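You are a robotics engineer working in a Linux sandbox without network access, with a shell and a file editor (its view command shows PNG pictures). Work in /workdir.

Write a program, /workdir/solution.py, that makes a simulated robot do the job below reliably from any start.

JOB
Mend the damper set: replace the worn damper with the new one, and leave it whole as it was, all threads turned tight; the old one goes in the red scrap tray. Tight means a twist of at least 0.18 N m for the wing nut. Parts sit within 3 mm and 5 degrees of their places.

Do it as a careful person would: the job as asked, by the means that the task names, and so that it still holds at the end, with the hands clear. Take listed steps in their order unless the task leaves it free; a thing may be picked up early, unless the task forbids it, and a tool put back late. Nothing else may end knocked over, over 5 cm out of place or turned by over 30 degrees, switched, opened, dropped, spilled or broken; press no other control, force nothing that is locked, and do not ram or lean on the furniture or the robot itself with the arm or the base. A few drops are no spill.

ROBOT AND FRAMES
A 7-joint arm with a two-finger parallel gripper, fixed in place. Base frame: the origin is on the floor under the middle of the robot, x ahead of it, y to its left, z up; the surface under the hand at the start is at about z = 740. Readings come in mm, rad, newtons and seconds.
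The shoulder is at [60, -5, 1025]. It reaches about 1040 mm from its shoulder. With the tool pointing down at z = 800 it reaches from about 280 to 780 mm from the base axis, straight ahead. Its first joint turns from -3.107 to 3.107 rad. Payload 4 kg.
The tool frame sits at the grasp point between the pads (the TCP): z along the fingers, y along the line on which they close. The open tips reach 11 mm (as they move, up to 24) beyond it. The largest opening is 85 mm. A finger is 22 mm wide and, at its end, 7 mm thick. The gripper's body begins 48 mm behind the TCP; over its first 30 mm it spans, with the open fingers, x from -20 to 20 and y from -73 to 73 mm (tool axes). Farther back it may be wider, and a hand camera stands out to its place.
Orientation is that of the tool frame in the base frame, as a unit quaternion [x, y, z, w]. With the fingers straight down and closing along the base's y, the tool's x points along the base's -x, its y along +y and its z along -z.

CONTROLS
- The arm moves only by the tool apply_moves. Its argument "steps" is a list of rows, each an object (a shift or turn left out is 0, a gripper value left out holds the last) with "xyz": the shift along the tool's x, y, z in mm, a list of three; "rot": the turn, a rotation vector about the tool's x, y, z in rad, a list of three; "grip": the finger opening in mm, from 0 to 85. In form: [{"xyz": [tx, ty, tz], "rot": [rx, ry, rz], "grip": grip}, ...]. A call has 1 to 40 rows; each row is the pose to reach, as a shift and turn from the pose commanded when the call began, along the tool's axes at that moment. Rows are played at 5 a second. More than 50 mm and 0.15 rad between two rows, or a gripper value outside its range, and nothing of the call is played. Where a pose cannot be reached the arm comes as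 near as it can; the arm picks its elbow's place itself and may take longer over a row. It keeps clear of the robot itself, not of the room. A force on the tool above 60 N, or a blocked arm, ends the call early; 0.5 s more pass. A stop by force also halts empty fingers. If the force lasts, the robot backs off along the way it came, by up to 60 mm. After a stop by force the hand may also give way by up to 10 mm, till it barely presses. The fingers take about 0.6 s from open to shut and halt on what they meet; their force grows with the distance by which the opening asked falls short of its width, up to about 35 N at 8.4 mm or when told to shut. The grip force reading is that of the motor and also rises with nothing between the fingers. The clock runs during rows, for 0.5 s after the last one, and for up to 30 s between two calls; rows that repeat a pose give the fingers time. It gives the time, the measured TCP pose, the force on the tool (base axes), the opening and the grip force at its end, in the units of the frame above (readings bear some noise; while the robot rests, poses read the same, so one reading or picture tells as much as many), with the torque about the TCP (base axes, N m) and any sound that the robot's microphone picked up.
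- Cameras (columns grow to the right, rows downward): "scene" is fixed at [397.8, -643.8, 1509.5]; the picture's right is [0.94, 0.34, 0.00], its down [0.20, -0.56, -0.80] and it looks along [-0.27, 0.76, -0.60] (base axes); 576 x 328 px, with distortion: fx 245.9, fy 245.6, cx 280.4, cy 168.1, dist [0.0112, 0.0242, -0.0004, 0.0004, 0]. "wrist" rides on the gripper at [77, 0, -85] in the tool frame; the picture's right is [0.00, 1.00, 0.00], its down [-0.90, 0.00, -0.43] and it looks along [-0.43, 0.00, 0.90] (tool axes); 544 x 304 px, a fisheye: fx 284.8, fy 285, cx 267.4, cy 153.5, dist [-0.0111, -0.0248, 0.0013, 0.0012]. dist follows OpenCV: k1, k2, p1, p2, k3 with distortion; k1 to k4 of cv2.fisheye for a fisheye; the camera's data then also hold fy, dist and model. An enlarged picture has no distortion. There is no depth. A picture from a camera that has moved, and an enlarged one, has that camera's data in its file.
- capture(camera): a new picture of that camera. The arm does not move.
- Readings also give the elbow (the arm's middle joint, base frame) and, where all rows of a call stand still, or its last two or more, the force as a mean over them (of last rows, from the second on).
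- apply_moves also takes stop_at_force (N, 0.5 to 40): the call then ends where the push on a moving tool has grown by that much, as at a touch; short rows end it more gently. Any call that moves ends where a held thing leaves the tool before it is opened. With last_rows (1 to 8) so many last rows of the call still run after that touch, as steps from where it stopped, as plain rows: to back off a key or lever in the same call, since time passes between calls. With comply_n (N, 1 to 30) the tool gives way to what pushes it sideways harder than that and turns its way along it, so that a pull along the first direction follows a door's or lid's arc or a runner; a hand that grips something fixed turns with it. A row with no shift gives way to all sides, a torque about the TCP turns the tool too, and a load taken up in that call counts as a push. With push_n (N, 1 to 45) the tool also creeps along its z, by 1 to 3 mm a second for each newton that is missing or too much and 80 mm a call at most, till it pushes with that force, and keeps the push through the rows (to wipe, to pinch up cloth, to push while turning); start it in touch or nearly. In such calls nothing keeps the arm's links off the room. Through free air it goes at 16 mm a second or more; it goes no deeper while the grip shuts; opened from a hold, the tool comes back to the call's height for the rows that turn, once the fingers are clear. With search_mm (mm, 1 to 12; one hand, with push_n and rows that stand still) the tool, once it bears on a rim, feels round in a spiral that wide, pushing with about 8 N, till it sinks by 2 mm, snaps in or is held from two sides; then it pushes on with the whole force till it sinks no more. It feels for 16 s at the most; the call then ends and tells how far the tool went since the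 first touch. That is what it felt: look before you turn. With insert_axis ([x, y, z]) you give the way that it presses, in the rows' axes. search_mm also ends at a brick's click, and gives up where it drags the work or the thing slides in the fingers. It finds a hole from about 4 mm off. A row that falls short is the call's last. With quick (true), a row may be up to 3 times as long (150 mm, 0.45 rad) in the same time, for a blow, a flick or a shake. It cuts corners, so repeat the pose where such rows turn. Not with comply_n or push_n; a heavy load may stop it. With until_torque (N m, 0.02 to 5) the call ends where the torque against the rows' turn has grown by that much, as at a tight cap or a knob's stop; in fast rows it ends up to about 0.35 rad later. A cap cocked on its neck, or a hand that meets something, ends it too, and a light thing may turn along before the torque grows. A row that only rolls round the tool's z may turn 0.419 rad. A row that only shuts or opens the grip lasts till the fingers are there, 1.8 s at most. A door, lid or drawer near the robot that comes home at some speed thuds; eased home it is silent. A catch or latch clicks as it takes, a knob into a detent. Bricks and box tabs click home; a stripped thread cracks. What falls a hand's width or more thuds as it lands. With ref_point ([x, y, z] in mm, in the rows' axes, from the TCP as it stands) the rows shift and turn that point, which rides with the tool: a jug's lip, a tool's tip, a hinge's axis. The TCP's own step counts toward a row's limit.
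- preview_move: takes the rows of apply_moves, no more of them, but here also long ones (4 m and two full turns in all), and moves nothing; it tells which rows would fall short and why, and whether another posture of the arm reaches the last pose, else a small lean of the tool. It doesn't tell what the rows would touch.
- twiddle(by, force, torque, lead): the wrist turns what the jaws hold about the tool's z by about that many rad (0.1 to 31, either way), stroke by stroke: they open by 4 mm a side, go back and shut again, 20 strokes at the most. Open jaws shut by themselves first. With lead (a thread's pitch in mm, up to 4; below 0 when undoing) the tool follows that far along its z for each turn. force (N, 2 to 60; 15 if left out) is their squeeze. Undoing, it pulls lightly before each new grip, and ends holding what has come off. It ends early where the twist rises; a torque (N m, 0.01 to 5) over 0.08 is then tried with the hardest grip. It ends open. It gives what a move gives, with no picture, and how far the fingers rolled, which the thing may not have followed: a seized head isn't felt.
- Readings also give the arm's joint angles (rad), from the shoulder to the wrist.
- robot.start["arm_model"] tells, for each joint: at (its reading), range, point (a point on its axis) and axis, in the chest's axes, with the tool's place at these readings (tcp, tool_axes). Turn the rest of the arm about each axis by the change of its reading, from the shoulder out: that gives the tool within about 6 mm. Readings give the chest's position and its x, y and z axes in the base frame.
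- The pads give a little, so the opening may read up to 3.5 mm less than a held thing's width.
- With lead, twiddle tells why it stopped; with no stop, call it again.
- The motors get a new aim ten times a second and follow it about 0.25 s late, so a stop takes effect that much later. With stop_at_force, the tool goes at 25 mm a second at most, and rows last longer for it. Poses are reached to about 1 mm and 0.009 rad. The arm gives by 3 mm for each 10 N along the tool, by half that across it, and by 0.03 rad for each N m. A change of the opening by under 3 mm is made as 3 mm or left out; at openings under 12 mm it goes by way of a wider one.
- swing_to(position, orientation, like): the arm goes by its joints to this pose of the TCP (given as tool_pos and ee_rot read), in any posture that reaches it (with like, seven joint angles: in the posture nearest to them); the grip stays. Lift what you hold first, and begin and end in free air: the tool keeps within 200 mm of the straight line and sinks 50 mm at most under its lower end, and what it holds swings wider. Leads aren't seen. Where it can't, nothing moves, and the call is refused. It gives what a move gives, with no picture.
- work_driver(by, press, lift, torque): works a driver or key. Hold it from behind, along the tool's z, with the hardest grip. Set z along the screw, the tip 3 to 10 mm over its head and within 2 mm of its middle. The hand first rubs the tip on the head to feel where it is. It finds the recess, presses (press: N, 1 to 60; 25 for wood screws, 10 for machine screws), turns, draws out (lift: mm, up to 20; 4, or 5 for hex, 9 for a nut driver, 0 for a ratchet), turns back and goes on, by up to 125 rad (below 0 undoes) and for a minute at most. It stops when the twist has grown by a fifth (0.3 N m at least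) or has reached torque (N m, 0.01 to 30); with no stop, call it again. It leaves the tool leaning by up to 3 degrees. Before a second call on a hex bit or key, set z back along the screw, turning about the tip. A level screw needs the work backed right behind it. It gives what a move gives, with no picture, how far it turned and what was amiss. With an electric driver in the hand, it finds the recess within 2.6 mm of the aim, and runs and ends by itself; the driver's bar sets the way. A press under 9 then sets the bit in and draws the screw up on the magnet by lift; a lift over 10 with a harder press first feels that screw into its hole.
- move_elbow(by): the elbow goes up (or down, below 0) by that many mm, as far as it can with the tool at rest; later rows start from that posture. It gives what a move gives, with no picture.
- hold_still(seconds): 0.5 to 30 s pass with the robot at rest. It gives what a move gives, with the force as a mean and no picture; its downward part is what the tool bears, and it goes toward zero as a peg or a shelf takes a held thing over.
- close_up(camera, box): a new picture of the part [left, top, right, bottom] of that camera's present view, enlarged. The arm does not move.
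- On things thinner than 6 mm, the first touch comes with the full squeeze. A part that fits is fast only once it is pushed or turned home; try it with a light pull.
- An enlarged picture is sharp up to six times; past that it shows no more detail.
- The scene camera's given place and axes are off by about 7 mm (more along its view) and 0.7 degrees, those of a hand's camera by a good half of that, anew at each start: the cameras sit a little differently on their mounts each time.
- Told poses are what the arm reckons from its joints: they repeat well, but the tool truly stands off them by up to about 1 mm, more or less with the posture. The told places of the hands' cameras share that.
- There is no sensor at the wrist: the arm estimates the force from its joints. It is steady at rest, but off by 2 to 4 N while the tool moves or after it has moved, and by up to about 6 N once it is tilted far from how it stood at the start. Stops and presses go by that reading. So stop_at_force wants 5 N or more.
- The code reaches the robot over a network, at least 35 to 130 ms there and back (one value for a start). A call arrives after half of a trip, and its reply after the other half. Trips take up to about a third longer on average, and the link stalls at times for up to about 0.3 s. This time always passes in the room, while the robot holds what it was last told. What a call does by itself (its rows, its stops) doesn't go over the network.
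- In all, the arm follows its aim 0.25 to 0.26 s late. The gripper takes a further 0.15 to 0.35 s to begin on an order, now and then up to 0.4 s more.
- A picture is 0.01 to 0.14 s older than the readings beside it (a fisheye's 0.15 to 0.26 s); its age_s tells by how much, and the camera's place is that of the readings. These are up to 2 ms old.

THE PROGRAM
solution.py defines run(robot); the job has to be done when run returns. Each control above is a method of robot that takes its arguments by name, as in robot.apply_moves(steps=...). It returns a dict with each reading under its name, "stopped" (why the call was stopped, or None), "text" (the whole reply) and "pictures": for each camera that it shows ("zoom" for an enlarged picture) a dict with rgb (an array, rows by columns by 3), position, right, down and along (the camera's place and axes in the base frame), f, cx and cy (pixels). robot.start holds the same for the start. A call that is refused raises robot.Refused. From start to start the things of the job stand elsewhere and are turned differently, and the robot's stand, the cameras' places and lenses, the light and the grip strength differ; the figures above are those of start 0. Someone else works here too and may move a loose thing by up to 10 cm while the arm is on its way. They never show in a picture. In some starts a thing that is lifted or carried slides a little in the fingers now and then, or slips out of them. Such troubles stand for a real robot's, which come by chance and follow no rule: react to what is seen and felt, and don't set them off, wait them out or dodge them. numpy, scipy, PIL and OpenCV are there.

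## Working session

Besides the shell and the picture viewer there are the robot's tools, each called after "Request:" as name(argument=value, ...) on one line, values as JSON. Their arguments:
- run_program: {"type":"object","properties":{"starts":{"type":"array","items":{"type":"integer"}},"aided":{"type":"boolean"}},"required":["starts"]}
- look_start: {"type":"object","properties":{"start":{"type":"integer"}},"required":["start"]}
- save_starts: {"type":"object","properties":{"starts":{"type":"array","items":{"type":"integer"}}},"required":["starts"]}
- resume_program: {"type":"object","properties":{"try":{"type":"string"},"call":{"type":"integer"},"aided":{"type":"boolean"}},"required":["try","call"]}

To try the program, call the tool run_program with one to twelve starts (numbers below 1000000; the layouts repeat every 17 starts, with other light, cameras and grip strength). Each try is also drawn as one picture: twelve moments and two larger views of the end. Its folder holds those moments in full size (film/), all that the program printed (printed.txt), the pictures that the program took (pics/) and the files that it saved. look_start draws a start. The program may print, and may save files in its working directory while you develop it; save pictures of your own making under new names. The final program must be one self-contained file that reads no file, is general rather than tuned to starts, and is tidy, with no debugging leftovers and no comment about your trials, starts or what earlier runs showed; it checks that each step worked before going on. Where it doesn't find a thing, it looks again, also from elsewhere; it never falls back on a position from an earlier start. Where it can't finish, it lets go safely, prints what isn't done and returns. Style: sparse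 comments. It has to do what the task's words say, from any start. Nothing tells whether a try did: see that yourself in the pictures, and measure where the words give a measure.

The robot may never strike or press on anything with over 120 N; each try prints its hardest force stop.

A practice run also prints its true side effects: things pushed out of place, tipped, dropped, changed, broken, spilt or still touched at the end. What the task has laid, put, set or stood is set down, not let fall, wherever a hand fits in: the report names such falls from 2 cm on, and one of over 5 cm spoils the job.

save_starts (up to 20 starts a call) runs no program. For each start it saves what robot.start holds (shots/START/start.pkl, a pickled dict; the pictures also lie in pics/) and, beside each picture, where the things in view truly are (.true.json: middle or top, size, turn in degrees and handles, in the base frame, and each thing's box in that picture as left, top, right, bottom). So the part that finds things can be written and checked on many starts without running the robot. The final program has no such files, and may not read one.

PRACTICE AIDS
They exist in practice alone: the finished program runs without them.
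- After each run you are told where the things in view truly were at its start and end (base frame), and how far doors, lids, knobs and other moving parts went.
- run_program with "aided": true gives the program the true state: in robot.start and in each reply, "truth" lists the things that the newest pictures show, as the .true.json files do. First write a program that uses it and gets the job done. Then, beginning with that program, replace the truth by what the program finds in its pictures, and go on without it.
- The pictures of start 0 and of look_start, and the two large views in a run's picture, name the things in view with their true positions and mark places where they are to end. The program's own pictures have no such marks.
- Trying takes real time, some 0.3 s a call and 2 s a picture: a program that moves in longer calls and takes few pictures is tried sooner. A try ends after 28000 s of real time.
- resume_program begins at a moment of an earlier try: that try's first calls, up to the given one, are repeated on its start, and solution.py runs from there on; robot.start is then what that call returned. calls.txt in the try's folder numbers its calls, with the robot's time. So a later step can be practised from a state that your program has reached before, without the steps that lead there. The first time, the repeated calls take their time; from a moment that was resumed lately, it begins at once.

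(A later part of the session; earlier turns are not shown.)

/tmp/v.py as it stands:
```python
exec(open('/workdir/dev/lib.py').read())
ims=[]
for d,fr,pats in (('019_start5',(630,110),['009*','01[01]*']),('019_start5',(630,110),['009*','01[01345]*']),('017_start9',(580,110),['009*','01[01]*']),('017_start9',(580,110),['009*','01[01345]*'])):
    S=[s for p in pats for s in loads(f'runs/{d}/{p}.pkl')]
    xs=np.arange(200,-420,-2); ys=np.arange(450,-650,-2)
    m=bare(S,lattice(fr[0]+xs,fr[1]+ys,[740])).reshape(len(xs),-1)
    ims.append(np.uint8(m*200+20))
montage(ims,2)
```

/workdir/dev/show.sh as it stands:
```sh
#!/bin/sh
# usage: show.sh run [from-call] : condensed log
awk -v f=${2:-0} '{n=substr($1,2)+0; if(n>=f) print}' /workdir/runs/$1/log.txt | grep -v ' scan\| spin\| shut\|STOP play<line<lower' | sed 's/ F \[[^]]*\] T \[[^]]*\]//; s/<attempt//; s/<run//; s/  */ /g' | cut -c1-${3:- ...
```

Request:
run_program(starts=[17,19], aided=true)

```text
start 17: the program ran to its end; ended at 2276 s after 1441 calls; force stops 0; side effects: none; picture: runs/030_start17/film.png
truly, at the start (base frame, mm): damper middle [580.0, 281.0, 802.0], turned -90.0 degrees; damper middle [580.0, 252.0, 802.0], turned -90.0 degrees; damper middle [580.0, 223.0, 802.0], turned -90.0 degrees; new damper middle [650.0, 60.0, 750.0], turned 94.0 degrees; damper middle [580.0, 165.0, 802.0], turned -90.0 degrees; damper middle [580.0, 136.0, 802.0], turned -90.0 degrees; damper rail middle [580.0, 210.0, 848.0], turned -90.0 degrees; wing nut middle [580.0, 318.0, 865.0], turned -90.0 degrees; wing nut middle [580.0, 102.0, 865.0], turned -90.0 degrees; worn damper middle [580.0, 194.0, 802.0], turned -90.0 degrees; red scrap tray top [577.0, 476.0, 744.0], turned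 97.0 degrees
truly, at the end (base frame, mm): damper middle [580.0, 281.0, 802.0], turned -90.0 degrees; damper middle [580.0, 252.0, 802.0], turned -90.0 degrees; damper middle [580.0, 223.0, 802.0], turned -90.0 degrees; new damper middle [580.0, 195.0, 802.0], turned -90.0 degrees; damper middle [580.0, 165.0, 802.0], turned -90.0 degrees; damper middle [580.0, 136.0, 802.0], turned -90.0 degrees; damper rail middle [581.0, 210.0, 848.0], turned -90.0 degrees; wing nut middle [580.0, 318.0, 865.0], turned -101.0 degrees; wing nut middle [580.0, 102.0, 865.0], turned 35.0 degrees; worn damper middle [579.0, 469.0, 755.0], turned -33.0 degrees; red scrap tray top [578.0, 475.0, 744.0], turned 97.0 degrees; scrap tray middle [578.0, 475.0, 752.0], turned -83.0 degrees; leaflet middle [909.0, 173.0, 873.0], turned -88.0 degrees; damper stand middle [624.0, -24.0, 766.0], turned -103.0 degrees
The damper set is mended.

start 19: the program ran to its end; ended at 1461 s after 911 calls; force stops 0; side effects: none; picture: runs/030_start19/film.png
truly, at the start (base frame, mm): damper middle [680.0, 232.0, 802.0], turned -90.0 degrees; damper middle [680.0, 203.0, 802.0], turned -90.0 degrees; damper middle [680.0, 174.0, 802.0], turned -90.0 degrees; new damper middle [700.0, -39.0, 751.0], turned -100.0 degrees; damper middle [680.0, 116.0, 802.0], turned -90.0 degrees; damper middle [680.0, 87.0, 802.0], turned -90.0 degrees; damper rail middle [680.0, 160.0, 848.0], turned -90.0 degrees; wing nut middle [680.0, 268.0, 865.0], turned -90.0 degrees; wing nut middle [680.0, 52.0, 865.0], turned -90.0 degrees; worn damper middle [680.0, 145.0, 802.0], turned -90.0 degrees; red scrap tray top [621.0, 398.0, 744.0], turned 83.0 degrees
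truly, at the end (base frame, mm): damper middle [680.0, 232.0, 802.0], turned -90.0 degrees; damper middle [680.0, 203.0, 802.0], turned -90.0 degrees; damper middle [680.0, 174.0, 802.0], turned -90.0 degrees; new damper middle [680.0, 145.0, 802.0], turned -90.0 degrees; damper middle [680.0, 116.0, 802.0], turned -90.0 degrees; damper middle [680.0, 87.0, 802.0], turned -90.0 degrees; damper rail middle [680.0, 160.0, 848.0], turned -90.0 degrees; wing nut middle [680.0, 268.0, 865.0], turned 71.0 degrees; wing nut middle [680.0, 52.0, 865.0], turned 39.0 degrees; worn damper middle [622.0, 399.0, 755.0], turned -13.0 degrees; red scrap tray top [621.0, 398.0, 744.0], turned 83.0 degrees; scrap tray middle [621.0, 398.0, 752.0], turned -97.0 degrees; leaflet middle [967.0, 211.0, 873.0], turned -90.0 degrees; damper stand middle [745.0, -69.0, 766.0], turned -86.0 degrees
The damper set is mended.
```

```bash
cd /workdir && dev/show.sh 030_start17 0 170 | grep -v 'lower \|opened' | head -190
```

```text
[0 0s] STEP prepare []
[8 13s] fit spot_set<find_set<prepare SET [3] 0.62 [580.9 213.7 736.5] up[-0. -0. 1.] hd-0 d [-3.1 1.7 -3.5] [-0. 0. -0.1]
[8 13s] fit spot_set<find_set<prepare SET [3] 0.7 [580.9 213.8 736.4] up[-0. -0. 1.] hd-0 d [ 0. 0.1 -0.1] [-0. -0. -0.]
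[8 13s] fit spot_set<find_set<prepare SET [3] 0.43 [580.9 213.4 736. ] up[ 0. -0.01 1. ] hd180 d [ 0. -0.4 -0.6] [0.3 0. 0. ]
[25 38s] fit best:place_camera<calibrate<prepare SET [4] 0.48 [581. 211.7 740.5] up[0. 0.01 1. ] hd-0
[25 38s] fit best:place_camera<calibrate<prepare SET [5] 0.64 [585.1 208. 737.2] up[ 0.01 -0. 1. ] hd-0
[25 38s] fit best:place_camera<calibrate<prepare SET [6] 0.52 [584. 210.9 736.5] up[ 0. -0.01 1. ] hd-0
[25 38s] fit best:place_camera<calibrate<prepare SET [7] 0.47 [576. 207.8 738.2] up[-0. 0. 1.] hd-0
[25 38s] fit best:place_camera<calibrate<prepare SET [8] 0.57 [575.7 210.3 736.9] up[-0.01 -0.01 1. ] hd0
[25 38s] fit calibrate<prepare SET [4, 5, 6, 7, 8] 0.68 [580.1 209.2 741. ] up[ 0. -0. 1.] hd0 d [-0. 0.1 0.2] [ 0.1 -0. -0.2]
[25 38s] fit best:place_camera<calibrate<prepare SET [4] 0.53 [579.1 209.1 740.7] up[-0.01 0. 1. ] hd0
[25 38s] fit best:place_camera<calibrate<prepare SET [5] 0.66 [580.1 209.4 740.8] up[ 0. -0. 1.] hd0
[25 38s] fit best:place_camera<calibrate<prepare SET [6] 0.5 [579.8 208.8 740.8] up[-0. -0.01 1. ] hd0
[25 38s] fit best:place_camera<calibrate<prepare SET [7] 0.47 [580.1 209.7 742.5] up[-0. 0. 1.] hd0
[25 38s] fit best:place_camera<calibrate<prepare SET [8] 0.55 [579.9 209.1 741.4] up[-0. -0.01 1. ] hd0
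[25 38s] fit calibrate<prepare SET [4, 5, 6, 7, 8] 0.68 [580. 209.2 741. ] up[-0. -0. 1.] hd0 d [ 0.1 0. -0. ] [ 0.1 -0.1 -0.1]
[51 82s] SAVED prepare
[51 82s] STEP ready_damper []
[62 102s] fit best:spy_felts<find<lay_ready DAMPER [18, 19] 0.63 [672.9 60.3 756.8] up[0.36 0.93 0.04] hd99
[66 109s] found new damper [672.9 60.3 756.8] up[0.36 0.93 0.04] hd99
[66 109s] TRUE new damper [650.0, 60.0, 750.0] 94.0 88
[69 116s] spot new damper [340. 419. 740.] [-240. 210. 0.]
[75 125s] fit reach_for<take<pick_up DAMPER [22] 0.89 [673.7 60.3 756.5] up[0.36 0.93 0.04] hd99 d [ 0.8 -0.1 -0.2] [ 0. 0.2 -0. ]
[81 133s] hold take<pick_up<lay_ready new damper 54.0 tool z [-0.13 0.33 -0.93]
[84 135s] fit look_in_hand<lay<put_down DAMPER [23] 0.95 [-0.2 -0. 17.6] up[-0.02 -0.99 -0.12] hd-90 d [-0.2 -0.8 0.4] [ 0.7 0.2 -0. ]
[84 135s] way new damper [323.7 420.1 752.6] up[ 0. 0.76 -0.65] hd-112 tool z [ 0.69 -0.26 -0.68]
[89 146s] fit look_in_hand<lay<put_down DAMPER [24] 0.97 [-0.4 -0. 17.9] up[-0.02 -0.99 -0.14] hd-90 d [-0.2 0. 0.3] [-0.2 1.2 -0.1]
[95 156s] let go new damper [323.2 420. 752.5] up[ 0. 0.76 -0.65] hd-112
[110 183s] fit best:spy_felts<find<lay_ready DAMPER [26, 27] 0.58 [323.7 419.5 753.6] up[ 0. 0.75 -0.66] hd-113
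[113 189s] found new damper [323.7 419.5 753.6] up[ 0. 0.75 -0.66] hd-113
[113 189s] TRUE new damper [342.0, 412.0, 764.0] -23.0 132
[123 209s] SWING go<reach_for<take p [ 335. 414.5 1017.4] err [-0.55 -0.02 -0.7 ] [-0.03 0.05 -0.13] g 66.5 q [ 0.51 0.87 -0.06 1.12 -0.78 1.83 2.25] 
[126 213s] fit reach_for<take<pick_up DAMPER [29] 0.88 [324.2 419.2 753.5] up[-0. 0.75 -0.67] hd-113 d [ 0.5 -0.3 -0.2] [ 0.2 -0.5 -0.2]
[132 221s] hold take<pick_up<lay_ready new damper 54.5 tool z [-0.8 0.34 -0.5 ]
[135 223s] fit look_in_hand<lay<put_down DAMPER [30] 0.84 [-0.7 -0.3 15.9] up[-0.01 0.19 0.98] hd-91 d [0.6 0.3 0. ] [ 0.6 1.3 -0.6]
[135 223s] way new damper [349. 417.4 751.6] up[ 0. -0.8 -0.6] hd-112 tool z [ 0.63 -0.25 -0.74]
[142 234s] fit look_in_hand<lay<put_down DAMPER [31] 0.75 [-0.7 -0.2 15.9] up[-0.01 0.19 0.98] hd-91 d [-0. 0.1 0.1] [ 0. -0. 0.2]
[148 243s] let go new damper [348.8 418.4 752.5] up[-0. -0.8 -0.6] hd-113
[162 269s] fit best:spy_felts<find<lay_ready DAMPER [33, 34] 0.69 [343. 421. 747.4] up[ 0. -1. 0.01] hd-112
[165 275s] found new damper [343. 421. 747.4] up[ 0. -1. 0.01] hd-112
[165 275s] TRUE new damper [322.0, 430.0, 751.0] 166.0 90
[165 275s] SAVED ready_damper
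[165 275s] STEP nut_off [0]
[171 287s] fit best:see_nut<nut_off NUT [36, 37] 0.96 [579.8 101.4 856.4] up[-0. 0. 1.] hd90
[174 293s] spot wing nut [490. 29. 740.] [ -90. -180. 0.]
[179 300s] fit reach_for<reach_nut<nut_off NUT [39] 0.96 [579.8 101.6 856.4] up[-0. 0. 1.] hd90 d [-0.1 0.1 -0. ] [-0.1 -0. 0. ]
[264 447s] hold unscrew<nut_off wing nut 12.8 tool z [ 0. 0. -1.]
[272 455s] fit look_in_hand<lay<put_down NUT [40] 0.53 [ 0.6 0. 26.2] up[ 0.01 0.01 -1. ] hd-1 d [0.6 0. 0.2] [-0.3 -0.3 -0.6]
[272 455s] fit best:look_in_hand<lay<put_down NUT [40] 0.54 [ 1. 0.1 25.7] up[ 0.01 0.01 -1. ] hd-1
[272 455s] way wing nut [490.3 29.1 740. ] up[0. 0. 1.] hd101 tool z [-0.01 0.01 -1. ]
[277 462s] fit look_in_hand<lay<put_down NUT [41] 0.53 [ 1. 0.1 25.7] up[ 0.01 0.01 -1. ] hd-1 d [ 0. -0. 0.] [ 0. 0. -0.]
[277 462s] fit best:look_in_hand<lay<put_down NUT [41] 0.54 [ 0.6 0.1 26.2] up[ 0.01 0. -1. ] hd-1
[283 472s] let go wing nut [491. 28.9 740.8] up[-0. -0. 1.] hd101
[285 474s] SAVED nut_off0
[285 474s] STEP nut_off [1]
[296 492s] fit best:see_nut<nut_off NUT [42, 43] 0.95 [580.3 317.5 856. ] up[-0. 0. 1.] hd90
[300 499s] spot wing nut [430. 269. 740.] [-150. 60. 0.]
[305 507s] fit reach_for<reach_nut<nut_off NUT [45] 0.98 [580.1 317.6 856. ] up[-0. -0. 1.] hd90 d [-0.2 0.1 0. ] [-0.1 -0.1 0. ]
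[383 639s] hold unscrew<nut_off wing nut 14.0 tool z [ 0. -0. -1.]
[390 646s] fit look_in_hand<lay<put_down NUT [46] 0.91 [ 0.1 0. 26. ] up[-0.01 -0.02 -1. ] hd2 d [0.1 0. 0. ] [1. 0.3 1.9]
[390 646s] way wing nut [429.9 269. 740. ] up[0. 0. 1.] hd146 tool z [ 0.01 0.01 -1. ]
[394 652s] STOP play<line<go stopped in row 6: the held thing left the tool; the commanded pose is now the measured one
[394 652s] TROUBLE check_hold<play<line<go a part slipped out of the fingers
[394 652s] TROUBLE attempt<run a part slipped out of the fingers
[395 654s] let go wing nut [429.7 268.5 792.4] up[-0.01 0.01 1. ] hd146
[405 670s] fit best:see_nut<nut_off NUT [47, 48] 0.2 [578.4 317.8 854.3] up[-0. 0. 1.] hd71
[405 670s] STEP park ['wing nut']
[440 717s] likely [428. 269. 751.] 0.68 [428.3 267.7 745.3] up[ 0.05 -0.15 0.99] hd-72
[452 742s] fit best:any_fit<locate<find NUT [59, 60, 61] 0.77 [429.1 267.4 740.2] up[ 0.01 -0.01 1. ] hd-75
[452 742s] fit best:any_fit<locate<find NUT [59, 60, 61] 0.78 [429.1 267.4 740.2] up[ 0. -0.01 1. ] hd-75
[452 742s] LOCATED wing nut [429.1 267.4 740.2] up[ 0. -0.01 1. ] hd-75
[452 742s] found wing nut [429.1 267.4 740.2] up[ 0. -0.01 1. ] hd-75
[452 742s] TRUE wing nut [429.0, 268.0, 749.0] 105.0 0
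[452 742s] TRUE wing nut [491.0, 29.0, 749.0] -102.0 0
[455 757s] spot wing nut [430. 269. 740.] [-150. 60. 0.]
[460 764s] fit reach_for<take<pick_up NUT [63] 0.95 [428.8 267.5 740.1] up[ 0. -0.01 1. ] hd-75 d [-0.3 0.1 -0.1] [0.1 0.1 0. ]
[466 771s] hold take<pick_up<lay_ready wing nut 31.5 tool z [ 0. -0.01 -1. ]
[469 774s] fit look_in_hand<lay<put_down NUT [64] 0.93 [ 0. -0.3 27.7] up[ 0.03 0.01 -1. ] hd89 d [ 0.3 -0.7 -0.2] [ 1.1 0.1 -0.7]
[469 774s] way wing nut [429.9 269. 740. ] up[0. 0. 1.] hd-79 tool z [ 0.01 -0.03 -1. ]
[474 778s] fit look_in_hand<lay<put_down NUT [65] 0.91 [ 0.1 -0.4 27.4] up[ 0.04 0. -1. ] hd89 d [ 0.1 -0.2 -0.2] [ 0.8 0.1 -0.5]
[480 788s] let go wing nut [430.2 269.2 740. ] up[0. 0. 1.] hd-78
[491 805s] fit best:glance<find<lay_ready NUT [66, 67] 0.73 [431.1 269.2 740.5] up[-0.01 0. 1. ] hd-80
[491 805s] found wing nut [431.1 269.2 740.5] up[-0.01 0. 1. ] hd-80
[491 805s] TRUE wing nut [431.0, 270.0, 749.0] 100.0 0
[491 805s] TRUE wing nut [491.0, 29.0, 749.0] -102.0 0
[497 815s] fit reach_for<take<pick_up NUT [68] 0.85 [430.8 269.3 740.5] up[-0.01 0. 1. ] hd-80 d [-0.3 0.1 -0. ] [-0.2 -0. -0.1]
[503 822s] hold take<pick_up<lay_ready wing nut 32.0 tool z [ 0. 0.01 -1. ]
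[506 824s] fit look_in_hand<lay<put_down NUT [69] 0.9 [ 0.4 0. 27. ] up[ 0. -0. -1.] hd90 d [ 0.1 -0.2 -0.2] [ 0.6 0.4 -0.4]
[506 824s] way wing nut [429.9 269. 740. ] up[0. 0. 1.] hd-79 tool z [-0. -0.01 -1. ]
[511 829s] fit look_in_hand<lay<put_down NUT [70] 0.92 [ 0.5 -0. 26.9] up[ 0.01 -0.01 -1. ] hd90 d [ 0.2 -0. -0.2] [ 0.2 0.4 -0.1]
[517 839s] let go wing nut [430.4 268.6 740.7] up[-0. 0.01 1. ] hd-78
[528 856s] fit best:glance<find<lay_ready NUT [71, 72] 0.74 [429.9 268.1 740.7] up[ 0.01 -0.01 1. ] hd-79
[528 856s] found wing nut [429.9 268.1 740.7] up[ 0.01 -0.01 1. ] hd-79
[528 856s] TRUE wing nut [430.0, 269.0, 749.0] 101.0 0
[528 856s] TRUE wing nut [491.0, 29.0, 749.0] -102.0 0
[534 866s] fit reach_for<take<pick_up NUT [73] 0.95 [429.9 268.4 740.6] up[ 0.01 -0.01 1. ] hd-78 d [ 0. 0.3 -0.1] [0.1 0.2 0.4]
[540 873s] hold take<pick_up<lay_ready wing nut 32.0 tool z [ 0. -0.01 -1. ]
[543 875s] fit look_in_hand<lay<put_down NUT [74] 0.91 [-0.2 0.1 26.9] up[-0. 0. -1.] hd90 d [-0.1 0.3 -0.1] [-0.2 0.4 -0.2]
[543 875s] way wing nut [429.9 269. 740. ] up[0. 0. 1.] hd-79 tool z [ 0. 0. -1.]
[549 880s] fit look_in_hand<lay<put_down NUT [75] 0.91 [-0. 0.1 26.8] up[-0.01 -0.01 -1. ] hd90 d [ 0.1 0. -0.1] [-0.1 0.4 -0. ]
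[555 891s] let go wing nut [430.3 269.2 740.7] up[ 0. -0. 1.] hd-79
[566 908s] fit best:glance<find<lay_ready NUT [76, 77] 0.74 [430.4 268.7 740.6] up[ 0.01 -0. 1. ] hd-79
[566 908s] found wing nut [430.4 268.7 740.6] up[ 0.01 -0. 1. ] hd-79
[566 908s] TRUE wing nut [430.0, 269.0, 749.0] 101.0 0
[566 908s] TRUE wing nut [491.0, 29.0, 749.0] -102.0 0
[572 917s] fit reach_for<take<pick_up NUT [78] 0.95 [430.1 269. 740.5] up[ 0.01 -0.01 1. ] hd-79 d [-0.3 0.3 -0.1] [0.1 0.2 0.5]
[578 924s] hold take<pick_up<lay_ready wing nut 32.0 tool z [ 0. -0.02 -1. ]
[581 926s] fit look_in_hand<lay<put_down NUT [79] 0.9 [ 0.3 0.1 26.8] up[ 0. -0. -1.] hd90 d [-0. 0.5 -0.2] [-0.5 0.5 0. ]
[581 926s] way wing nut [429.9 269. 740. ] up[0. 0. 1.] hd-79 tool z [-0. -0. -1.]
[586 931s] fit look_in_hand<lay<put_down NUT [80] 0.9 [ 0.5 0.1 26.7] up[-0.01 -0.01 -1. ] hd90 d [ 0.1 0. -0.1] [-0.4 0.5 0.1]
[592 941s] let go wing nut [429.9 268.8 740.9] up[0.01 0. 1. ] hd-79
[603 958s] fit best:glance<find<lay_ready NUT [81, 82] 0.73 [430. 268.6 740.7] up[ 0.01 -0.01 1. ] hd-80
[603 958s] found wing nut [430. 268.6 740.7] up[ 0.01 -0.01 1. ] hd-80
[603 958s] TRUE wing nut [430.0, 269.0, 749.0] 101.0 0
[603 958s] TRUE wing nut [491.0, 29.0, 749.0] -102.0 0
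[606 964s] spot wing nut [430. 269. 740.] [-150. 60. 0.]
[611 971s] fit reach_for<take<pick_up NUT [84] 0.0 [430. 268.6 740.7] up[ 0.01 -0.01 1. ] hd-80 d [0. 0. 0.] [0. 0. 0.]
[611 971s] TROUBLE reach_for<take<pick_up<lay_ready the wing nut is not where it was
[611 971s] TROUBLE attempt<nut_off the wing nut is not where it was
[621 986s] fit best:glance<find<lay_ready NUT [85, 86] 0.0 [430. 268.6 740.7] up[ 0.01 -0.01 1. ] hd-80
[633 1008s] go view<view<survey p [532.4 18.8 960.2] err [-0.13 -0.33 -1.6 ] [-0.02 0.16 0.03] g 85.2 q [-0.06 0.24 -0.13 1.98 0.12 0.51 -0.15] 
[655 1031s] likely [364. 285. 751.] 0.66 [362.8 283.5 746.8] up[-0.01 -0.1 0.99] hd-79
[667 1055s] fit best:any_fit<locate<find NUT [97, 98, 99] 0.77 [362.7 283.6 740.3] up[-0. 0.01 1. ] hd98
[667 1055s] fit best:any_fit<locate<find NUT [97, 98, 99] 0.77 [362.7 283.6 740.4] up[-0. 0.01 1. ] hd98
[667 1055s] LOCATED wing nut [362.7 283.6 740.4] up[-0. 0.01 1. ] hd98
[667 1055s] found wing nut [362.7 283.6 740.4] up[-0. 0.01 1. ] hd98
[667 1055s] TRUE wing nut [363.0, 284.0, 749.0] 98.0 0
[667 1055s] TRUE wing nut [491.0, 29.0, 749.0] -102.0 0
[673 1070s] fit reach_for<take<fetch NUT [100] 0.95 [362.8 283.8 740.4] up[-0. 0.01 1. ] hd98 d [0.1 0.2 0. ] [-0. 0.1 0.7]
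[679 1078s] hold take<fetch<park wing nut 14.0 tool z [-0. 0. -1.]
[684 1087s] spot wing nut [430. 269. 740.] [-150. 60. 0.]
[686 1088s] fit look_in_hand<lay<put_down NUT [102] 0.9 [ 0.5 -0. 25.8] up[-0. -0. -1.] hd0 d [-0.3 0. -0.1] [-0.2 0.2 -0. ]
[686 1088s] way wing nut [429.9 269. 740. ] up[0. 0. 1.] hd0 tool z [-0. -0. -1.]
[690 1092s] fit look_in_hand<lay<put_down NUT [103] 0.97 [ 0.5 0.1 25.7] up[-0. 0. -1.] hd-0 d [ 0. 0.1 -0.1] [-0.2 0.1 -0.1]
[696 1102s] let go wing nut [430.4 268.9 740.5] up[0. 0. 1.] hd-0
[698 1104s] SAVED nut_off1
[698 1104s] STEP rail_off []
[704 1112s] spot rail [250. 389. 740.] [-330. 180. 0.]
[711 1122s] fit reach_for<take<rail_off RAIL [105] 0.74 [580.2 209.7 841. ] up[-0. -0.01 1. ] hd0 d [ 0.2 0.5 -0. ] [-0.1 -0. -0. ]
[717 1129s] hold take<rail_off rail 18.0 tool z [-0. 0.01 -1. ]
[720 1132s] fit look_in_hand<lay<put_down RAIL [106] 0.85 [-38. -0.1 26.4] up[-0. 0.01 -1. ] hd90 d [-0.2 0.1 0. ] [ 0. -0. -0.]
[720 1132s] way rail [249.8 388.7 740. ] up[0. 0. 1.] hd0 tool z [-0. 0.01 -1. ]
[726 1141s] fit look_in_hand<lay<put_down RAIL [107] 0.84 [-37.9 0.1 26.3] up[-0. -0. -1.] hd90 d [ 0.1 0.1 -0.1] [ 0.1 0.7 -0.2]
[732 1151s] let go rail [249.3 389.4 741.7] up[-0. 0. 1.] hd-0
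[734 1153s] SAVED rail_off
[734 1153s] STEP worn_out []
[749 1175s] fit best:see_in_slot<worn_out DAMPER [110, 111] 0.71 [579.9 198.8 825.5] up[ 0. -0.02 1. ] hd0
[749 1175s] TRUE slot new damper [322.0, 430.0, 751.0] 166.0 90
[749 1175s] TRUE slot worn damper [580.0, 194.0, 802.0] -90.0 0
[755 1187s] fit reach_for<take<draw_out DAMPER [112] 0.57 [580. 198.9 825.6] up[ 0. -0.01 1. ] hd-1 d [0.1 0. 0.1] [ 0.6 -0.1 -0.6]
[761 1194s] hold take<draw_out<worn_out worn damper 54.0 tool z [ 0.01 0.55 -0.84]
[764 1199s] fit look_in_hand<lay<worn_out DAMPER [113] 0.81 [ 0.7 -0.1 15.2] up[ 0.01 0.56 -0.83] hd-90 d [-0.2 -0.1 -0.2] [-0.6 0.4 0.3]
[764 1199s] way worn damper [563.6 480.5 761.1] up[ 0. -0.87 0.49] hd56 tool z [ 0.38 -0.24 -0.89]
[770 1208s] fit look_in_hand<lay<worn_out DAMPER [114] 0.85 [ 0.9 -0. 14.8] up[ 0.01 0.58 -0.82] hd-90 d [ 0.3 0.1 -0.4] [-0.2 1.1 -0.3]
[774 1216s] let go worn damper [563.8 480.1 756.1] up[-0. -0.88 0.48] hd56
[785 1227s] SAVED worn_out
[785 1227s] STEP new_in []
[795 1243s] fit best:spy_felts<find<lay_ready DAMPER [118, 119] 0.68 [342.9 420.8 747.2] up[ 0. -1. 0.] hd-112
[798 1248s] found new damper [342.9 420.8 747.2] up[ 0. -1. 0.] hd-112
[798 1248s] TRUE new damper [322.0, 430.0, 751.0] 166.0 90
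[808 1268s] SWING go<reach_for<take p [ 351.3 416.5 1018. ] err [-0.4 -0.8 0.04] [-0.06 0.07 -0.45] g 66.5 q [ 0.5 0.92 -0.07 1.03 -0.78 1.88 2.22] 
[811 1272s] fit reach_for<take<fetch DAMPER [121] 0.84 [343.8 420.7 747.2] up[ 0. -1. -0.] hd-112 d [ 0.9 -0.2 0. ] [0.2 0.3 0. ]
[817 1280s] hold take<fetch<new_in new damper 54.0 tool z [-0.81 0.32 -0.48]
[820 1282s] fit look_in_hand<insert<new_in DAMPER [122] 0.88 [-6.8 0. 14.7] up[ 0. 0.5 -0.86] hd-90 d [ 0.3 -0.4 0. ] [ 0.1 1.1 -0.2]
[827 1299s] fit look_in_hand<aim_at<insert DAMPER [123] 0.91 [-6.6 0. 14.6] up[ 0. 0.53 -0.85] hd-90 d [ 0.2 -0. -0.1] [-0.2 1.9 -0.1]
[827 1299s] fit aim_at<insert<new_in SET [123] 0.62 [580.1 209.3 740.9] up[ 0. -0. 1.] hd0 d [ 0.1 0.1 -0.1] [ 0.1 -0.1 0. ]
[834 1306s] fit look_in_hand<aim_at<insert DAMPER [124] 0.77 [-6.5 0. 14.7] up[ 0. 0.54 -0.84] hd-90 d [0.1 0. 0. ] [0.1 0.8 0. ]
[834 1306s] fit aim_at<insert<new_in SET [124] 0.69 [579.8 209.3 741.1] up[0. 0. 1.] hd0 d [-0.2 0.1 0.1] [ 0.2 -0.1 -0. ]
[874 1348s] TROUBLE insert<new_in the new damper's wire does not find its bushing
[874 1348s] TROUBLE attempt<run the new damper's wire does not find its bushing
[878 1357s] spot new damper [370. 449. 740.] [-210. 240. 0.]
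[880 1359s] fit look_in_hand<lay<put_down DAMPER [126] 0.87 [-6.7 0.1 14.6] up[ 0. 0.54 -0.84] hd-90 d [-0.2 0. -0.1] [ 0.1 -0.1 0.2]
[880 1359s] way new damper [384.8 444.7 746.5] up[ 0. -1. -0.] hd-124 tool z [-0.7 0.47 -0.54]
[889 1376s] SWING go<lay<put_down p [ 392.7 439.8 1079.6] err [ 0.75 -0.05 -0.39] [ 0.04 -0.33 0.33] g 54.0 q [ 0.47 0.85 -0.07 0.91 -0.84 1.85 1.99] 
[893 1382s] fit look_in_hand<lay<put_down DAMPER [127] 0.87 [-6.7 0. 14.6] up[ 0. 0.54 -0.84] hd-90 d [-0. -0.1 0. ] [-0. -0.1 -0. ]
[899 1392s] let go new damper [384.1 444.9 748. ] up[ 0. -1. -0.] hd-123
[911 1415s] SWING go<view<view p [ 355.6 444. 1014.2] err [ 0.37 -0.65 -0.33] [0.31 0.05 0.1 ] g 85.2 q [ 1.2 0.44 0. 1.48 0.44 1.1 -1.38] 
[923 1433s] fit best:spy_felts<find<lay_ready DAMPER [129, 130] 0.66 [383.2 445.5 747. ] up[ 0. -1. 0.01] hd-123
[926 1439s] found new damper [383.2 445.5 747. ] up[ 0. -1. 0.01] hd-123
[926 1439s] TRUE new damper [364.0, 458.0, 751.0] 154.0 90
[935 1457s] SWING go<reach_for<take p [ 390.4 440.7 1017.2] err [-0.72 0.33 -0.73] [0.29 0.33 0.11] g 66.5 q [ 0.48 0.93 0. 1.01 -0.91 1.81 2.15] 
[938 1461s] fit reach_for<take<fetch DAMPER [132] 0.81 [383.9 445.1 747.1] up[ 0. -1. -0.] hd-123 d [ 0.7 -0.4 0. ] [ 0.2 0.3 -0. ]
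[942 1467s] TROUBLE reach_for<take<fetch<new_in the fingers do not get round the new damper
[942 1467s] TROUBLE attempt<run the fingers do not get round the new damper
[954 1490s] SWING go<view<view p [ 354.3 444.7 1015. ] err [-0.06 -0.34 0.47] [-0.09 0.16 -0.22] g 85.2 q [ 1.23 0.44 0.03 1.48 0.42 1.1 -1.37] 
[966 1508s] fit best:spy_felts<find<lay_ready DAMPER [134, 135] 0.68 [383.2 445.5 747.5] up[ 0. -1. 0.01] hd-123
[969 1513s] found new damper [383.2 445.5 747.5] up[ 0. -1. 0.01] hd-123
[969 1513s] TRUE new damper [364.0, 458.0, 751.0] 154.0 90
[974 1520s] fit reach_for<take<pick_up DAMPER [137] 0.85 [383.4 445.3 747.4] up[ 0. -1. 0.] hd-123 d [ 0.1 -0.2 -0. ] [ 0. 0.2 -0. ]
[980 1527s] hold take<pick_up<lay_ready new damper 54.0 tool z [-0. 0.01 -1. ]
```

```bash
cd /workdir && awk '{n=substr($1,2)+0; if(n>=808&&n<=945) print}' runs/030_start17/log.txt | grep 'lower\|shut' | cut -c1-250; dev/show.sh 030_start17 980 170 | grep -v 'lower \|opened' | head -120
```

```text
[813 1275s] lower reach_for<take<fetch left 0.0 p [351.5 416.6 760.6] err [-1.05 -0.53 -0.12] [-0.02 -0.   -0.35] F [ 2.8 -3.   4.6] T [-0.03 -0.25 -0.18] g 66.5 q [ 0.51  1.31 -0.03  1.06 -0.74  1.59  2.54] 
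[816 1279s] shut p [352.4 416.8 760.5] err [-0.15 -0.33 -0.22] [-0.04  0.    0.05] F [ 2.9 -1.2  5.2] T [-0.11 -0.46 -0.08] g 54.0 q [ 0.51  1.31 -0.03  1.04 -0.74  1.6   2.54] 
[841 1313s] STOP play<line<lower stopped in row 6: the force on the tool changed by as much as was asked; the commanded pose now lies on the row's line, as far along as the tool got
[843 1315s] lower insert<new_in<attempt left 26.7 p [579.2 184.9 865.8] err [ 0.1 -0.1  0. ] [0.08 0.08 0.02] F [ 2.4 -0.8  2.9] T [-0.1   0.31  0.25] g 54.0 q [ 0.12  0.74  0.15  1.56 -0.83  1.02 -1.06] 
[846 1318s] STOP play<line<lower stopped in row 5: the force on the tool changed by as much as was asked; the commanded pose now lies on the row's line, as far along as the tool got
[848 1320s] lower insert<new_in<attempt left 26.8 p [579.9 186.9 865.8] err [0. 0. 0.] [ 0.02 -0.02  0.08] F [ 0.1 -0.5  4.7] T [-0.25  0.16  0.06] g 54.0 q [ 0.13  0.74  0.16  1.56 -0.83  1.01 -1.07] 
[851 1324s] STOP play<line<lower stopped in row 6: the force on the tool changed by as much as was asked; the commanded pose now lies on the row's line, as far along as the tool got
[853 1326s] lower insert<new_in<attempt left 26.7 p [579.6 183.5 865.8] err [0.1 0.  0. ] [0. 0. 0.] F [ 0.3 -0.1  3.9] T [-0.09  0.03  0.04] g 54.0 q [ 0.12  0.74  0.15  1.56 -0.83  1.02 -1.07] 
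[856 1329s] STOP play<line<lower stopped in row 6: the force on the tool changed by as much as was asked; the commanded pose now lies on the row's line, as far along as the tool got
[858 1331s] lower insert<new_in<attempt left 26.6 p [581.7 185.8 865.7] err [0.1 0.2 0. ] [ 0.18  0.02 -0.08] F [1.6 0.2 3.3] T [-0.12  0.23  0.19] g 54.0 q [ 0.12  0.75  0.15  1.55 -0.83  1.02 -1.07] 
[861 1334s] STOP play<line<lower stopped in row 6: the force on the tool changed by as much as was asked; the commanded pose now lies on the row's line, as far along as the tool got
[863 1336s] lower insert<new_in<attempt left 26.8 p [578.3 185.3 865.9] err [0. 0. 0.] [0. 0. 0.] F [2.3 1.1 5.3] T [-0.5   0.36  0.25] g 54.0 q [ 0.12  0.74  0.15  1.57 -0.83  1.02 -1.07] 
[866 1340s] STOP play<line<lower stopped in row 7: the force on the tool changed by as much as was asked; the commanded pose now lies on the row's line, as far along as the tool got
[868 1342s] lower insert<new_in<attempt left 25.9 p [579.8 189.5 864.9] err [ 0.4 -0.5 -0.1] [ 0.08 -0.08 -0.02] F [ 1.5 -2.2  3.1] T [0.09 0.16 0.27] g 54.0 q [ 0.13  0.74  0.15  1.56 -0.82  1.01 -1.07] 
[871 1346s] STOP play<line<lower stopped in row 6: the force on the tool changed by as much as was asked; the commanded pose now lies on the row's line, as far along as the tool got
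[873 1348s] lower insert<new_in<attempt left 26.0 p [579.5 180.5 865.1] err [0.3 0.4 0. ] [-0.08 -0.08 -0.02] F [-0.3 -1.7  1.6] T [ 0.24 -0.07  0.16] g 54.0 q [ 0.11  0.74  0.15  1.56 -0.83  1.02 -1.06] 
[895 1388s] STOP play<line<lower stopped in row 19: the force on the tool changed by as much as was asked; the commanded pose now lies on the row's line, as far along as the tool got
[897 1390s] lower lay<put_down<free_hand left 7.5 p [391.1 440.1 761.5] err [-0.5 -0.3  0. ] [-0.05  0.02 -0.1 ] F [ 1.5 -0.8  6.1] T [-0.26 -0.48  0.24] g 54.0 q [ 0.47  1.27 -0.05  1.08 -0.8   1.46  2.44] 
[940 1464s] STOP play<line<lower stopped in row 7: the arm was blocked; the commanded pose is now the measured one
[942 1467s] lower reach_for<take<fetch left 14.1 p [390.8 448.2 774.8] err [ 0.7  0.7 -0.6] [-0.28 -0.12 -0.41] F [ 3.7 -1.3  5.2] T [-0.38 -0.35  0.32] g 66.5 q [ 0.49  1.3  -0.01  1.03 -0.88  1.55  2.47] 
[980 1527s] hold take<pick_up<lay_ready new damper 54.0 tool z [-0. 0.01 -1. ]
[983 1529s] fit look_in_hand<lay<put_down DAMPER [138] 0.86 [-0.1 -0. 13.9] up[-0. 1. -0.01] hd90 d [ 0.1 -0.1 -0. ] [ 0.3 0.2 -0.5]
[983 1529s] way new damper [372.2 430. 746.1] up[ 0. -1. -0.] hd-157 tool z [-0. 0.01 -1. ]
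[984 1531s] STOP play<go<lay stopped in row 5: the held thing left the tool; the commanded pose is now the measured one
[984 1531s] TROUBLE check_hold<play<go<lay a part slipped out of the fingers
[984 1531s] TROUBLE attempt<run a part slipped out of the fingers
[985 1532s] let go new damper [373.1 431.8 775.9] up[-0. -1. -0.01] hd-154
[994 1547s] fit best:see_in_slot<new_in DAMPER [139, 140] 0.56 [580. 198.7 844. ] up[-0. -0.04 1. ] hd0
[994 1547s] TRUE slot new damper [366.0, 455.0, 751.0] 146.0 90
[994 1547s] TRUE slot worn damper [579.0, 469.0, 755.0] -33.0 90
[994 1547s] seated False [-0.1 -0.23 18.36] [-0.04 0. 0. ]
[1000 1558s] fit reach_for<take<draw_out DAMPER [141] 0.42 [579.4 199.4 844. ] up[-0. -0.03 1. ] hd0 d [-0.6 0.7 0. ] [ 0.5 -0. -0.1]
[1005 1565s] TROUBLE close_on<take<draw_out<new_in the fingers miss the new damper
[1005 1565s] TROUBLE attempt<run the fingers miss the new damper
[1015 1578s] fit best:see_in_slot<new_in DAMPER [142, 143] 0.5 [579.6 199. 846.6] up[-0. -0.09 1. ] hd0
[1015 1578s] TRUE slot new damper [366.0, 455.0, 751.0] 146.0 90
[1015 1578s] TRUE slot worn damper [579.0, 469.0, 755.0] -33.0 90
[1050 1620s] likely [664. 81. 759.] 0.52 [660.8 81.5 761.9] up[0.16 0.65 0.74] hd177
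[1061 1644s] fit best:any_fit<locate<find DAMPER [154, 155, 156] 0.21 [657.3 81.4 754.8] up[-0.01 0.38 0.93] hd-180
[1061 1644s] fit best:any_fit<locate<find DAMPER [154, 155, 156] 0.3 [657.4 80.3 752.1] up[0. 0.93 0.37] hd-180
[1061 1644s] fit best:any_fit<locate<find DAMPER [154, 155, 156] 0.23 [657.3 81.5 754.8] up[-0.01 0.37 0.93] hd-180
[1061 1644s] likely [384. 437. 755.] 0.72 [381. 441. 748.1] up[-0.04 -0.96 0.29] hd-132
[1072 1678s] fit best:any_fit<locate<find DAMPER [157, 158, 159] 0.66 [383.6 439.1 747.3] up[ 0.01 -1. 0.01] hd-132
[1072 1678s] fit best:any_fit<locate<find DAMPER [157, 158, 159] 0.66 [383.6 439.1 747.3] up[ 0.01 -1. 0.01] hd-132
[1072 1678s] LOCATED new damper [383.6 439.1 747.3] up[ 0.01 -1. 0.01] hd-132
[1072 1678s] found new damper [383.6 439.1 747.3] up[ 0.01 -1. 0.01] hd-132
[1072 1678s] TRUE new damper [366.0, 455.0, 751.0] 146.0 90
[1075 1695s] spot new damper [370. 479. 740.] [-210. 270. 0.]
[1081 1702s] fit reach_for<take<pick_up DAMPER [161] 0.85 [383.9 438.8 747.2] up[ 0.01 -1. 0. ] hd-132 d [ 0.2 -0.3 -0.1] [0.2 0.2 0.1]
[1087 1710s] hold take<pick_up<lay_ready new damper 54.0 tool z [ 0. -0.01 -1. ]
[1090 1712s] fit look_in_hand<lay<put_down DAMPER [162] 0.95 [-0.1 0. 13.7] up[0.01 1. 0. ] hd90 d [-0.2 0.1 -0. ] [ 0.4 0.2 -0.3]
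[1090 1712s] way new damper [379.6 469. 746.3] up[ 0. -1. -0.] hd-135 tool z [-0. -0.01 -1. ]
[1094 1715s] fit look_in_hand<lay<put_down DAMPER [163] 0.94 [-0.1 0. 13.7] up[0.01 1. 0. ] hd90 d [-0. -0. 0.] [ 0.1 -0. -0. ]
[1100 1725s] let go new damper [380.2 469. 747.2] up[-0. -1. 0.01] hd-135
[1113 1745s] fit best:spy_felts<find<lay_ready DAMPER [165, 166] 0.65 [379.6 469.4 747.3] up[ 0. -1. 0.01] hd-135
[1116 1751s] found new damper [379.6 469.4 747.3] up[ 0. -1. 0.01] hd-135
[1116 1751s] TRUE new damper [363.0, 486.0, 751.0] 143.0 90
[1125 1770s] SWING go<reach_for<take p [ 386.4 463.5 1018.4] err [0.04 0.71 0.35] [-0.03 0.07 0.06] g 66.5 q [ 0.48 0.82 -0.01 1.23 -0.98 1.58 2.12] 
[1128 1774s] fit reach_for<take<fetch DAMPER [168] 0.87 [380.2 468.9 747.3] up[ 0. -1. 0.01] hd-135 d [ 0.6 -0.5 0. ] [ 0.1 -0.1 -0. ]
[1134 1781s] hold take<fetch<new_in new damper 54.0 tool z [-0.63 0.61 -0.49]
[1137 1783s] fit look_in_hand<insert<new_in DAMPER [169] 0.88 [-7.1 0.1 14.6] up[ 0.01 0.48 -0.88] hd-91 d [ 0.4 -0.3 0.1] [-0. -0.1 -0.2]
[1145 1800s] fit look_in_hand<aim_at<insert DAMPER [170] 0.82 [-7.1 -0. 14.5] up[ 0.01 0.48 -0.88] hd-91 d [-0. -0.1 -0.1] [-0.1 0.2 -0. ]
[1145 1800s] fit aim_at<insert<new_in SET [170] 0.61 [580.1 209.6 740.9] up[ 0. -0. 1.] hd0 d [ 0. 0.4 -0.1] [ 0.1 -0.1 0. ]
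[1152 1807s] fit look_in_hand<aim_at<insert DAMPER [171] 0.69 [-7.1 0. 14.5] up[ 0.01 0.48 -0.88] hd-91 d [ 0. 0.1 -0. ] [0.1 0. 0. ]
[1152 1807s] fit aim_at<insert<new_in SET [171] 0.67 [580. 209.5 741.2] up[0. 0. 1.] hd0 d [-0.1 0.3 0.1] [ 0.2 -0.1 -0. ]
[1160 1818s] let go new damper [579.6 198. 830.2] up[-0. 0.01 1. ] hd0
[1170 1833s] fit best:see_in_slot<new_in DAMPER [172, 173] 0.83 [580. 198.8 825.4] up[-0. -0.01 1. ] hd-0
[1170 1833s] TRUE slot new damper [580.0, 195.0, 802.0] -90.0 1
[1170 1833s] TRUE slot worn damper [579.0, 469.0, 755.0] -33.0 90
[1170 1833s] seated True [-0.05 -0.03 -0.24] [-0.01 0.01 -0. ]
[1170 1833s] SAVED new_in
[1170 1833s] STEP rail_back []
[1177 1845s] fit best:glance<find<lay_ready RAIL [174, 175] 0.96 [249.3 388.8 740.7] up[-0. -0. 1.] hd-0
[1177 1845s] found rail [249.3 388.8 740.7] up[-0. -0. 1.] hd-0
[1177 1845s] TRUE damper rail [249.0, 389.0, 748.0] -90.0 0
[1182 1855s] fit reach_for<take<fetch RAIL [176] 0.85 [249.6 389.2 740.7] up[-0. 0. 1.] hd-0 d [0.3 0.4 0. ] [0.2 0. 0.2]
[1188 1862s] hold take<fetch<rail_back rail 18.0 tool z [-0. 0. -1.]
[1191 1864s] fit look_in_hand<rail_back RAIL [177] 0.85 [-37.8 -0.3 25.8] up[ 0. -0.01 -1. ] hd90 d [ 0.2 0.3 -0.1] [ 0.1 0.8 -0.1]
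[1198 1875s] fit look_in_hand<aim_at<rail_back RAIL [178] 0.89 [-38. -0.3 25.9] up[ 0. -0. -1.] hd90 d [-0.2 0. 0.1] [ 0. -0.7 -0.1]
[1198 1875s] fit aim_at<rail_back SET [178] 0.5 [580.1 209.2 741.3] up[-0. -0. 1.] hd0 d [0. 0. 0.2] [-0. 0. -0.]
[1205 1881s] fit look_in_hand<aim_at<rail_back RAIL [179] 0.87 [-38. -0.3 25.9] up[ 0. 0. -1.] hd90 d [-0. 0. 0.] [ 0. -0.1 -0. ]
[1205 1881s] fit aim_at<rail_back SET [179] 0.48 [580.2 209. 741.3] up[-0. -0. 1.] hd0 d [ 0.1 -0.2 0.3] [-0. 0. -0.]
[1212 1890s] let go rail [580.4 209.2 840.6] up[-0.01 -0. 1. ] hd0
[1223 1906s] fit best:rail_seated<rail_back RAIL [180, 181] 0.7 [580.7 208.8 840.6] up[0. 0. 1.] hd0
[1223 1906s] rail seated True
[1223 1906s] SAVED rail_back
[1223 1906s] STEP nut_on [0]
[1234 1922s] fit best:glance<find<lay_ready NUT [182, 183] 0.56 [490.9 29.2 740.6] up[-0. -0. 1.] hd91
[1234 1922s] found wing nut [490.9 29.2 740.6] up[-0. -0. 1.] hd91
[1234 1922s] TRUE wing nut [431.0, 269.0, 749.0] -1.0 0
[1234 1922s] TRUE wing nut [491.0, 29.0, 749.0] -102.0 0
[1240 1928s] fit reach_for<take<fetch NUT [184] 0.62 [491.1 28.8 740.6] up[-0. -0. 1.] hd90 d [ 0.3 -0.4 0. ] [-0.1 0. -1.2]
[1246 1936s] hold take<fetch<nut_on wing nut 13.5 tool z [ 0. -0. -1.]
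[1255 1945s] fit look_in_hand<start_nut<nut_on NUT [185] 0.71 [ 0.4 0. 26. ] up[ 0.01 -0.01 -1. ] hd1 d [ 0.1 0.4 -0. ] [ 0.2 -0.3 0.8]
[1255 1945s] fit start_nut<nut_on STUD [185] 1.0 [580. 102. 863.4] up[-0. -0. 1.] hd0 d [-0.2 0.4 0. ] [ 0. -0. 0.]
[1265 1959s] let go wing nut [580. 100.9 861.1] up[-0.01 -0. 1. ] hd-79
[1332 2088s] fit best:see_nut<nut_on NUT [186, 187] 0.89 [580. 101.5 855.6] up[-0. -0.01 1. ] hd36
[1332 2088s] SAVED nut_on0
[1332 2088s] STEP nut_on [1]
[1340 2100s] fit best:glance<find<lay_ready NUT [188, 189] 0.73 [430.7 268.6 741. ] up[0. 0. 1.] hd-1
[1340 2100s] found wing nut [430.7 268.6 741. ] up[0. 0. 1.] hd-1
[1340 2100s] TRUE wing nut [431.0, 269.0, 749.0] -1.0 0
[1340 2100s] TRUE wing nut [580.0, 102.0, 865.0] 35.0 0
[1346 2110s] fit reach_for<take<fetch NUT [190] 0.94 [430.8 268.7 740.9] up[ 0. -0. 1.] hd-1 d [ 0. 0.1 -0.1] [-0.3 -0.1 0. ]
[1352 2117s] hold take<fetch<nut_on wing nut 14.0 tool z [-0. 0. -1.]
[1357 2126s] go nut_on p [529.2 372.2 896.7] err [-0.6 0.55 -1.3 ] [-0.26 -0. 0.22] g 14.0 q [ 0.44 0.87 -0.52 1.1 0.41 1.27 1.32] 
[1362 2130s] fit look_in_hand<start_nut<nut_on NUT [191] 0.97 [ 0.1 0.1 26. ] up[-0. 0. -1.] hd-0 d [ 0. -0. -0.] [-0.1 -0.2 0.1]
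[1362 2130s] fit start_nut<nut_on STUD [191] 1.0 [580. 318. 862.7] up[-0. -0. 1.] hd0 d [0.1 0.4 0. ] [ 0. 0. -0.]
[1374 2146s] let go wing nut [580.4 317. 861.5] up[ 0.01 -0. 1. ] hd-59
[1440 2274s] fit best:see_nut<nut_on NUT [192, 193] 0.94 [580.1 317.4 856.3] up[-0. 0. 1.] hd80
[1440 2274s] SAVED nut_on1
[1440 2274s] STEP <lambda> []
```

```bash
cd /workdir && cat dev/lib.py dev/v.py; sed -n 935,946p runs/030_start17/calls.txt | cut -c1-200; ls runs/030_start17/film; python dev/v.py 030_start17 3 123 124 170 171 139 140
```

```text
import pickle,sys,glob,json,time,os
for f in sorted(glob.glob('/workdir/src/*.py')): exec(compile(open(f).read(),f,'exec'))
np.set_printoptions(suppress=True,precision=2,linewidth=160)
def load(f,mount=None):
    d=pickle.load(open(f,'rb'))
    s=Shot.__new__(Shot); s.__dict__.update(d)
    if mount is not None: s.mount=mount
    s.name=f
    if 'table' not in d: s.table=s.table_colour() if s.lens else load(sorted(glob.glob(os.path.dirname(f)+'/*_ov.pkl'))[0]).table
    return s
def loads(pattern,mount=None): return [load(f,mount) for f in sorted(glob.glob(pattern))]
def overlay(shot,items,z=1):
    im=cv2.resize(shot.rgb[...,::-1],None,fx=z,fy=z,interpolation=cv2.INTER_CUBIC)
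    for shape,pose in items:
        w,l,_=visible_edges(shot,shape,pose,[i for i in items if i[0] is not shape])
        for u in shot.project(put(pose,l)): cv2.circle(im,tuple((((u+.5)*z-.5)*16).round().astype(int)),12,(255,255,0),-1,cv2.LINE_AA,4)
    return im
def montage(ims,cols,out='/workdir/pics/a.png'):
    ims=[i if i.ndim==3 else cv2.cvtColor(i,cv2.COLOR_GRAY2BGR) for i in ims]
    h=max(i.shape[0] for i in ims); w=max(i.shape[1] for i in ims); rows=(len(ims)+cols-1)//cols
    M=np.zeros((rows*h,cols*w,3),np.uint8)
    for k,im in enumerate(ims): M[k//cols*h:k//cols*h+im.shape[0],k%cols*w:k%cols*w+im.shape[1]]=im
    cv2.imwrite(out,M)
def bgr(s): return np.ascontiguousarray(s.rgb[...,::-1])
def truth(d):
    t=json.load(open(d+'/truth.json')); return (vec(*t['S'][:3]),turn(t['S'][3]*EZ)),t['T']
def start_truth(k):
    T={t['name']:t for f in glob.glob(f'/workdir/shots/{k}/pics/*.true.json') for t in json.load(open(f))['things']}
    return T
class FakeRobot:
    def __init__(s,k): s.start=pickle.load(open(f'/workdir/shots/{k}/start.pkl','rb')); s.start.setdefault('stopped',None)
def offline(cls,k,f):
    src=open('/workdir/dev/dbg.py').read(); g=globals(); g['_cnt']=[0]
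    exec(src[src.index('def restore'):src.index('def tru(')],g)
    j=cls(FakeRobot(k)); restore(j,f); return j
def fits(d): return pickle.load(open(d+'/fits.pickle','rb'))
exec(open('/workdir/dev/lib.py').read())
run=sys.argv[1]; cols=int(sys.argv[2]); nos=list(map(int,sys.argv[3:]))
F=fits('/workdir/runs/'+run)
ims=[]
for n in nos:
    s=load(glob.glob(f'/workdir/runs/{run}/{n:03d}_*.pkl')[0]); im=bgr(s)
    k=600/max(im.shape[:2]); im=cv2.resize(im,None,fx=k,fy=k,interpolation=cv2.INTER_AREA if k<1 else cv2.INTER_CUBIC)
    cv2.putText(im,str(n),(5,20),0,0.7,(0,255,255),2); ims.append(im)
montage(ims,cols)
935 1457.2 s apply_moves
936 1460.2 s apply_moves
937 1461.3 s hold_still
938 1461.4 s close_up
939 1462.3 s apply_moves
940 1464.5 s apply_moves
941 1465.7 s apply_moves
942 1466.6 s apply_moves
943 1468.8 s apply_moves
944 1470.0 s apply_moves
945 1470.8 s apply_moves
946 1472.2 s apply_moves
00_0s.png
01_53s.png
02_108s.png
03_214s.png
04_335s.png
05_518s.png
06_712s.png
07_886s.png
08_1098s.png
09_1499s.png
10_1852s.png
11_2276s.png
```

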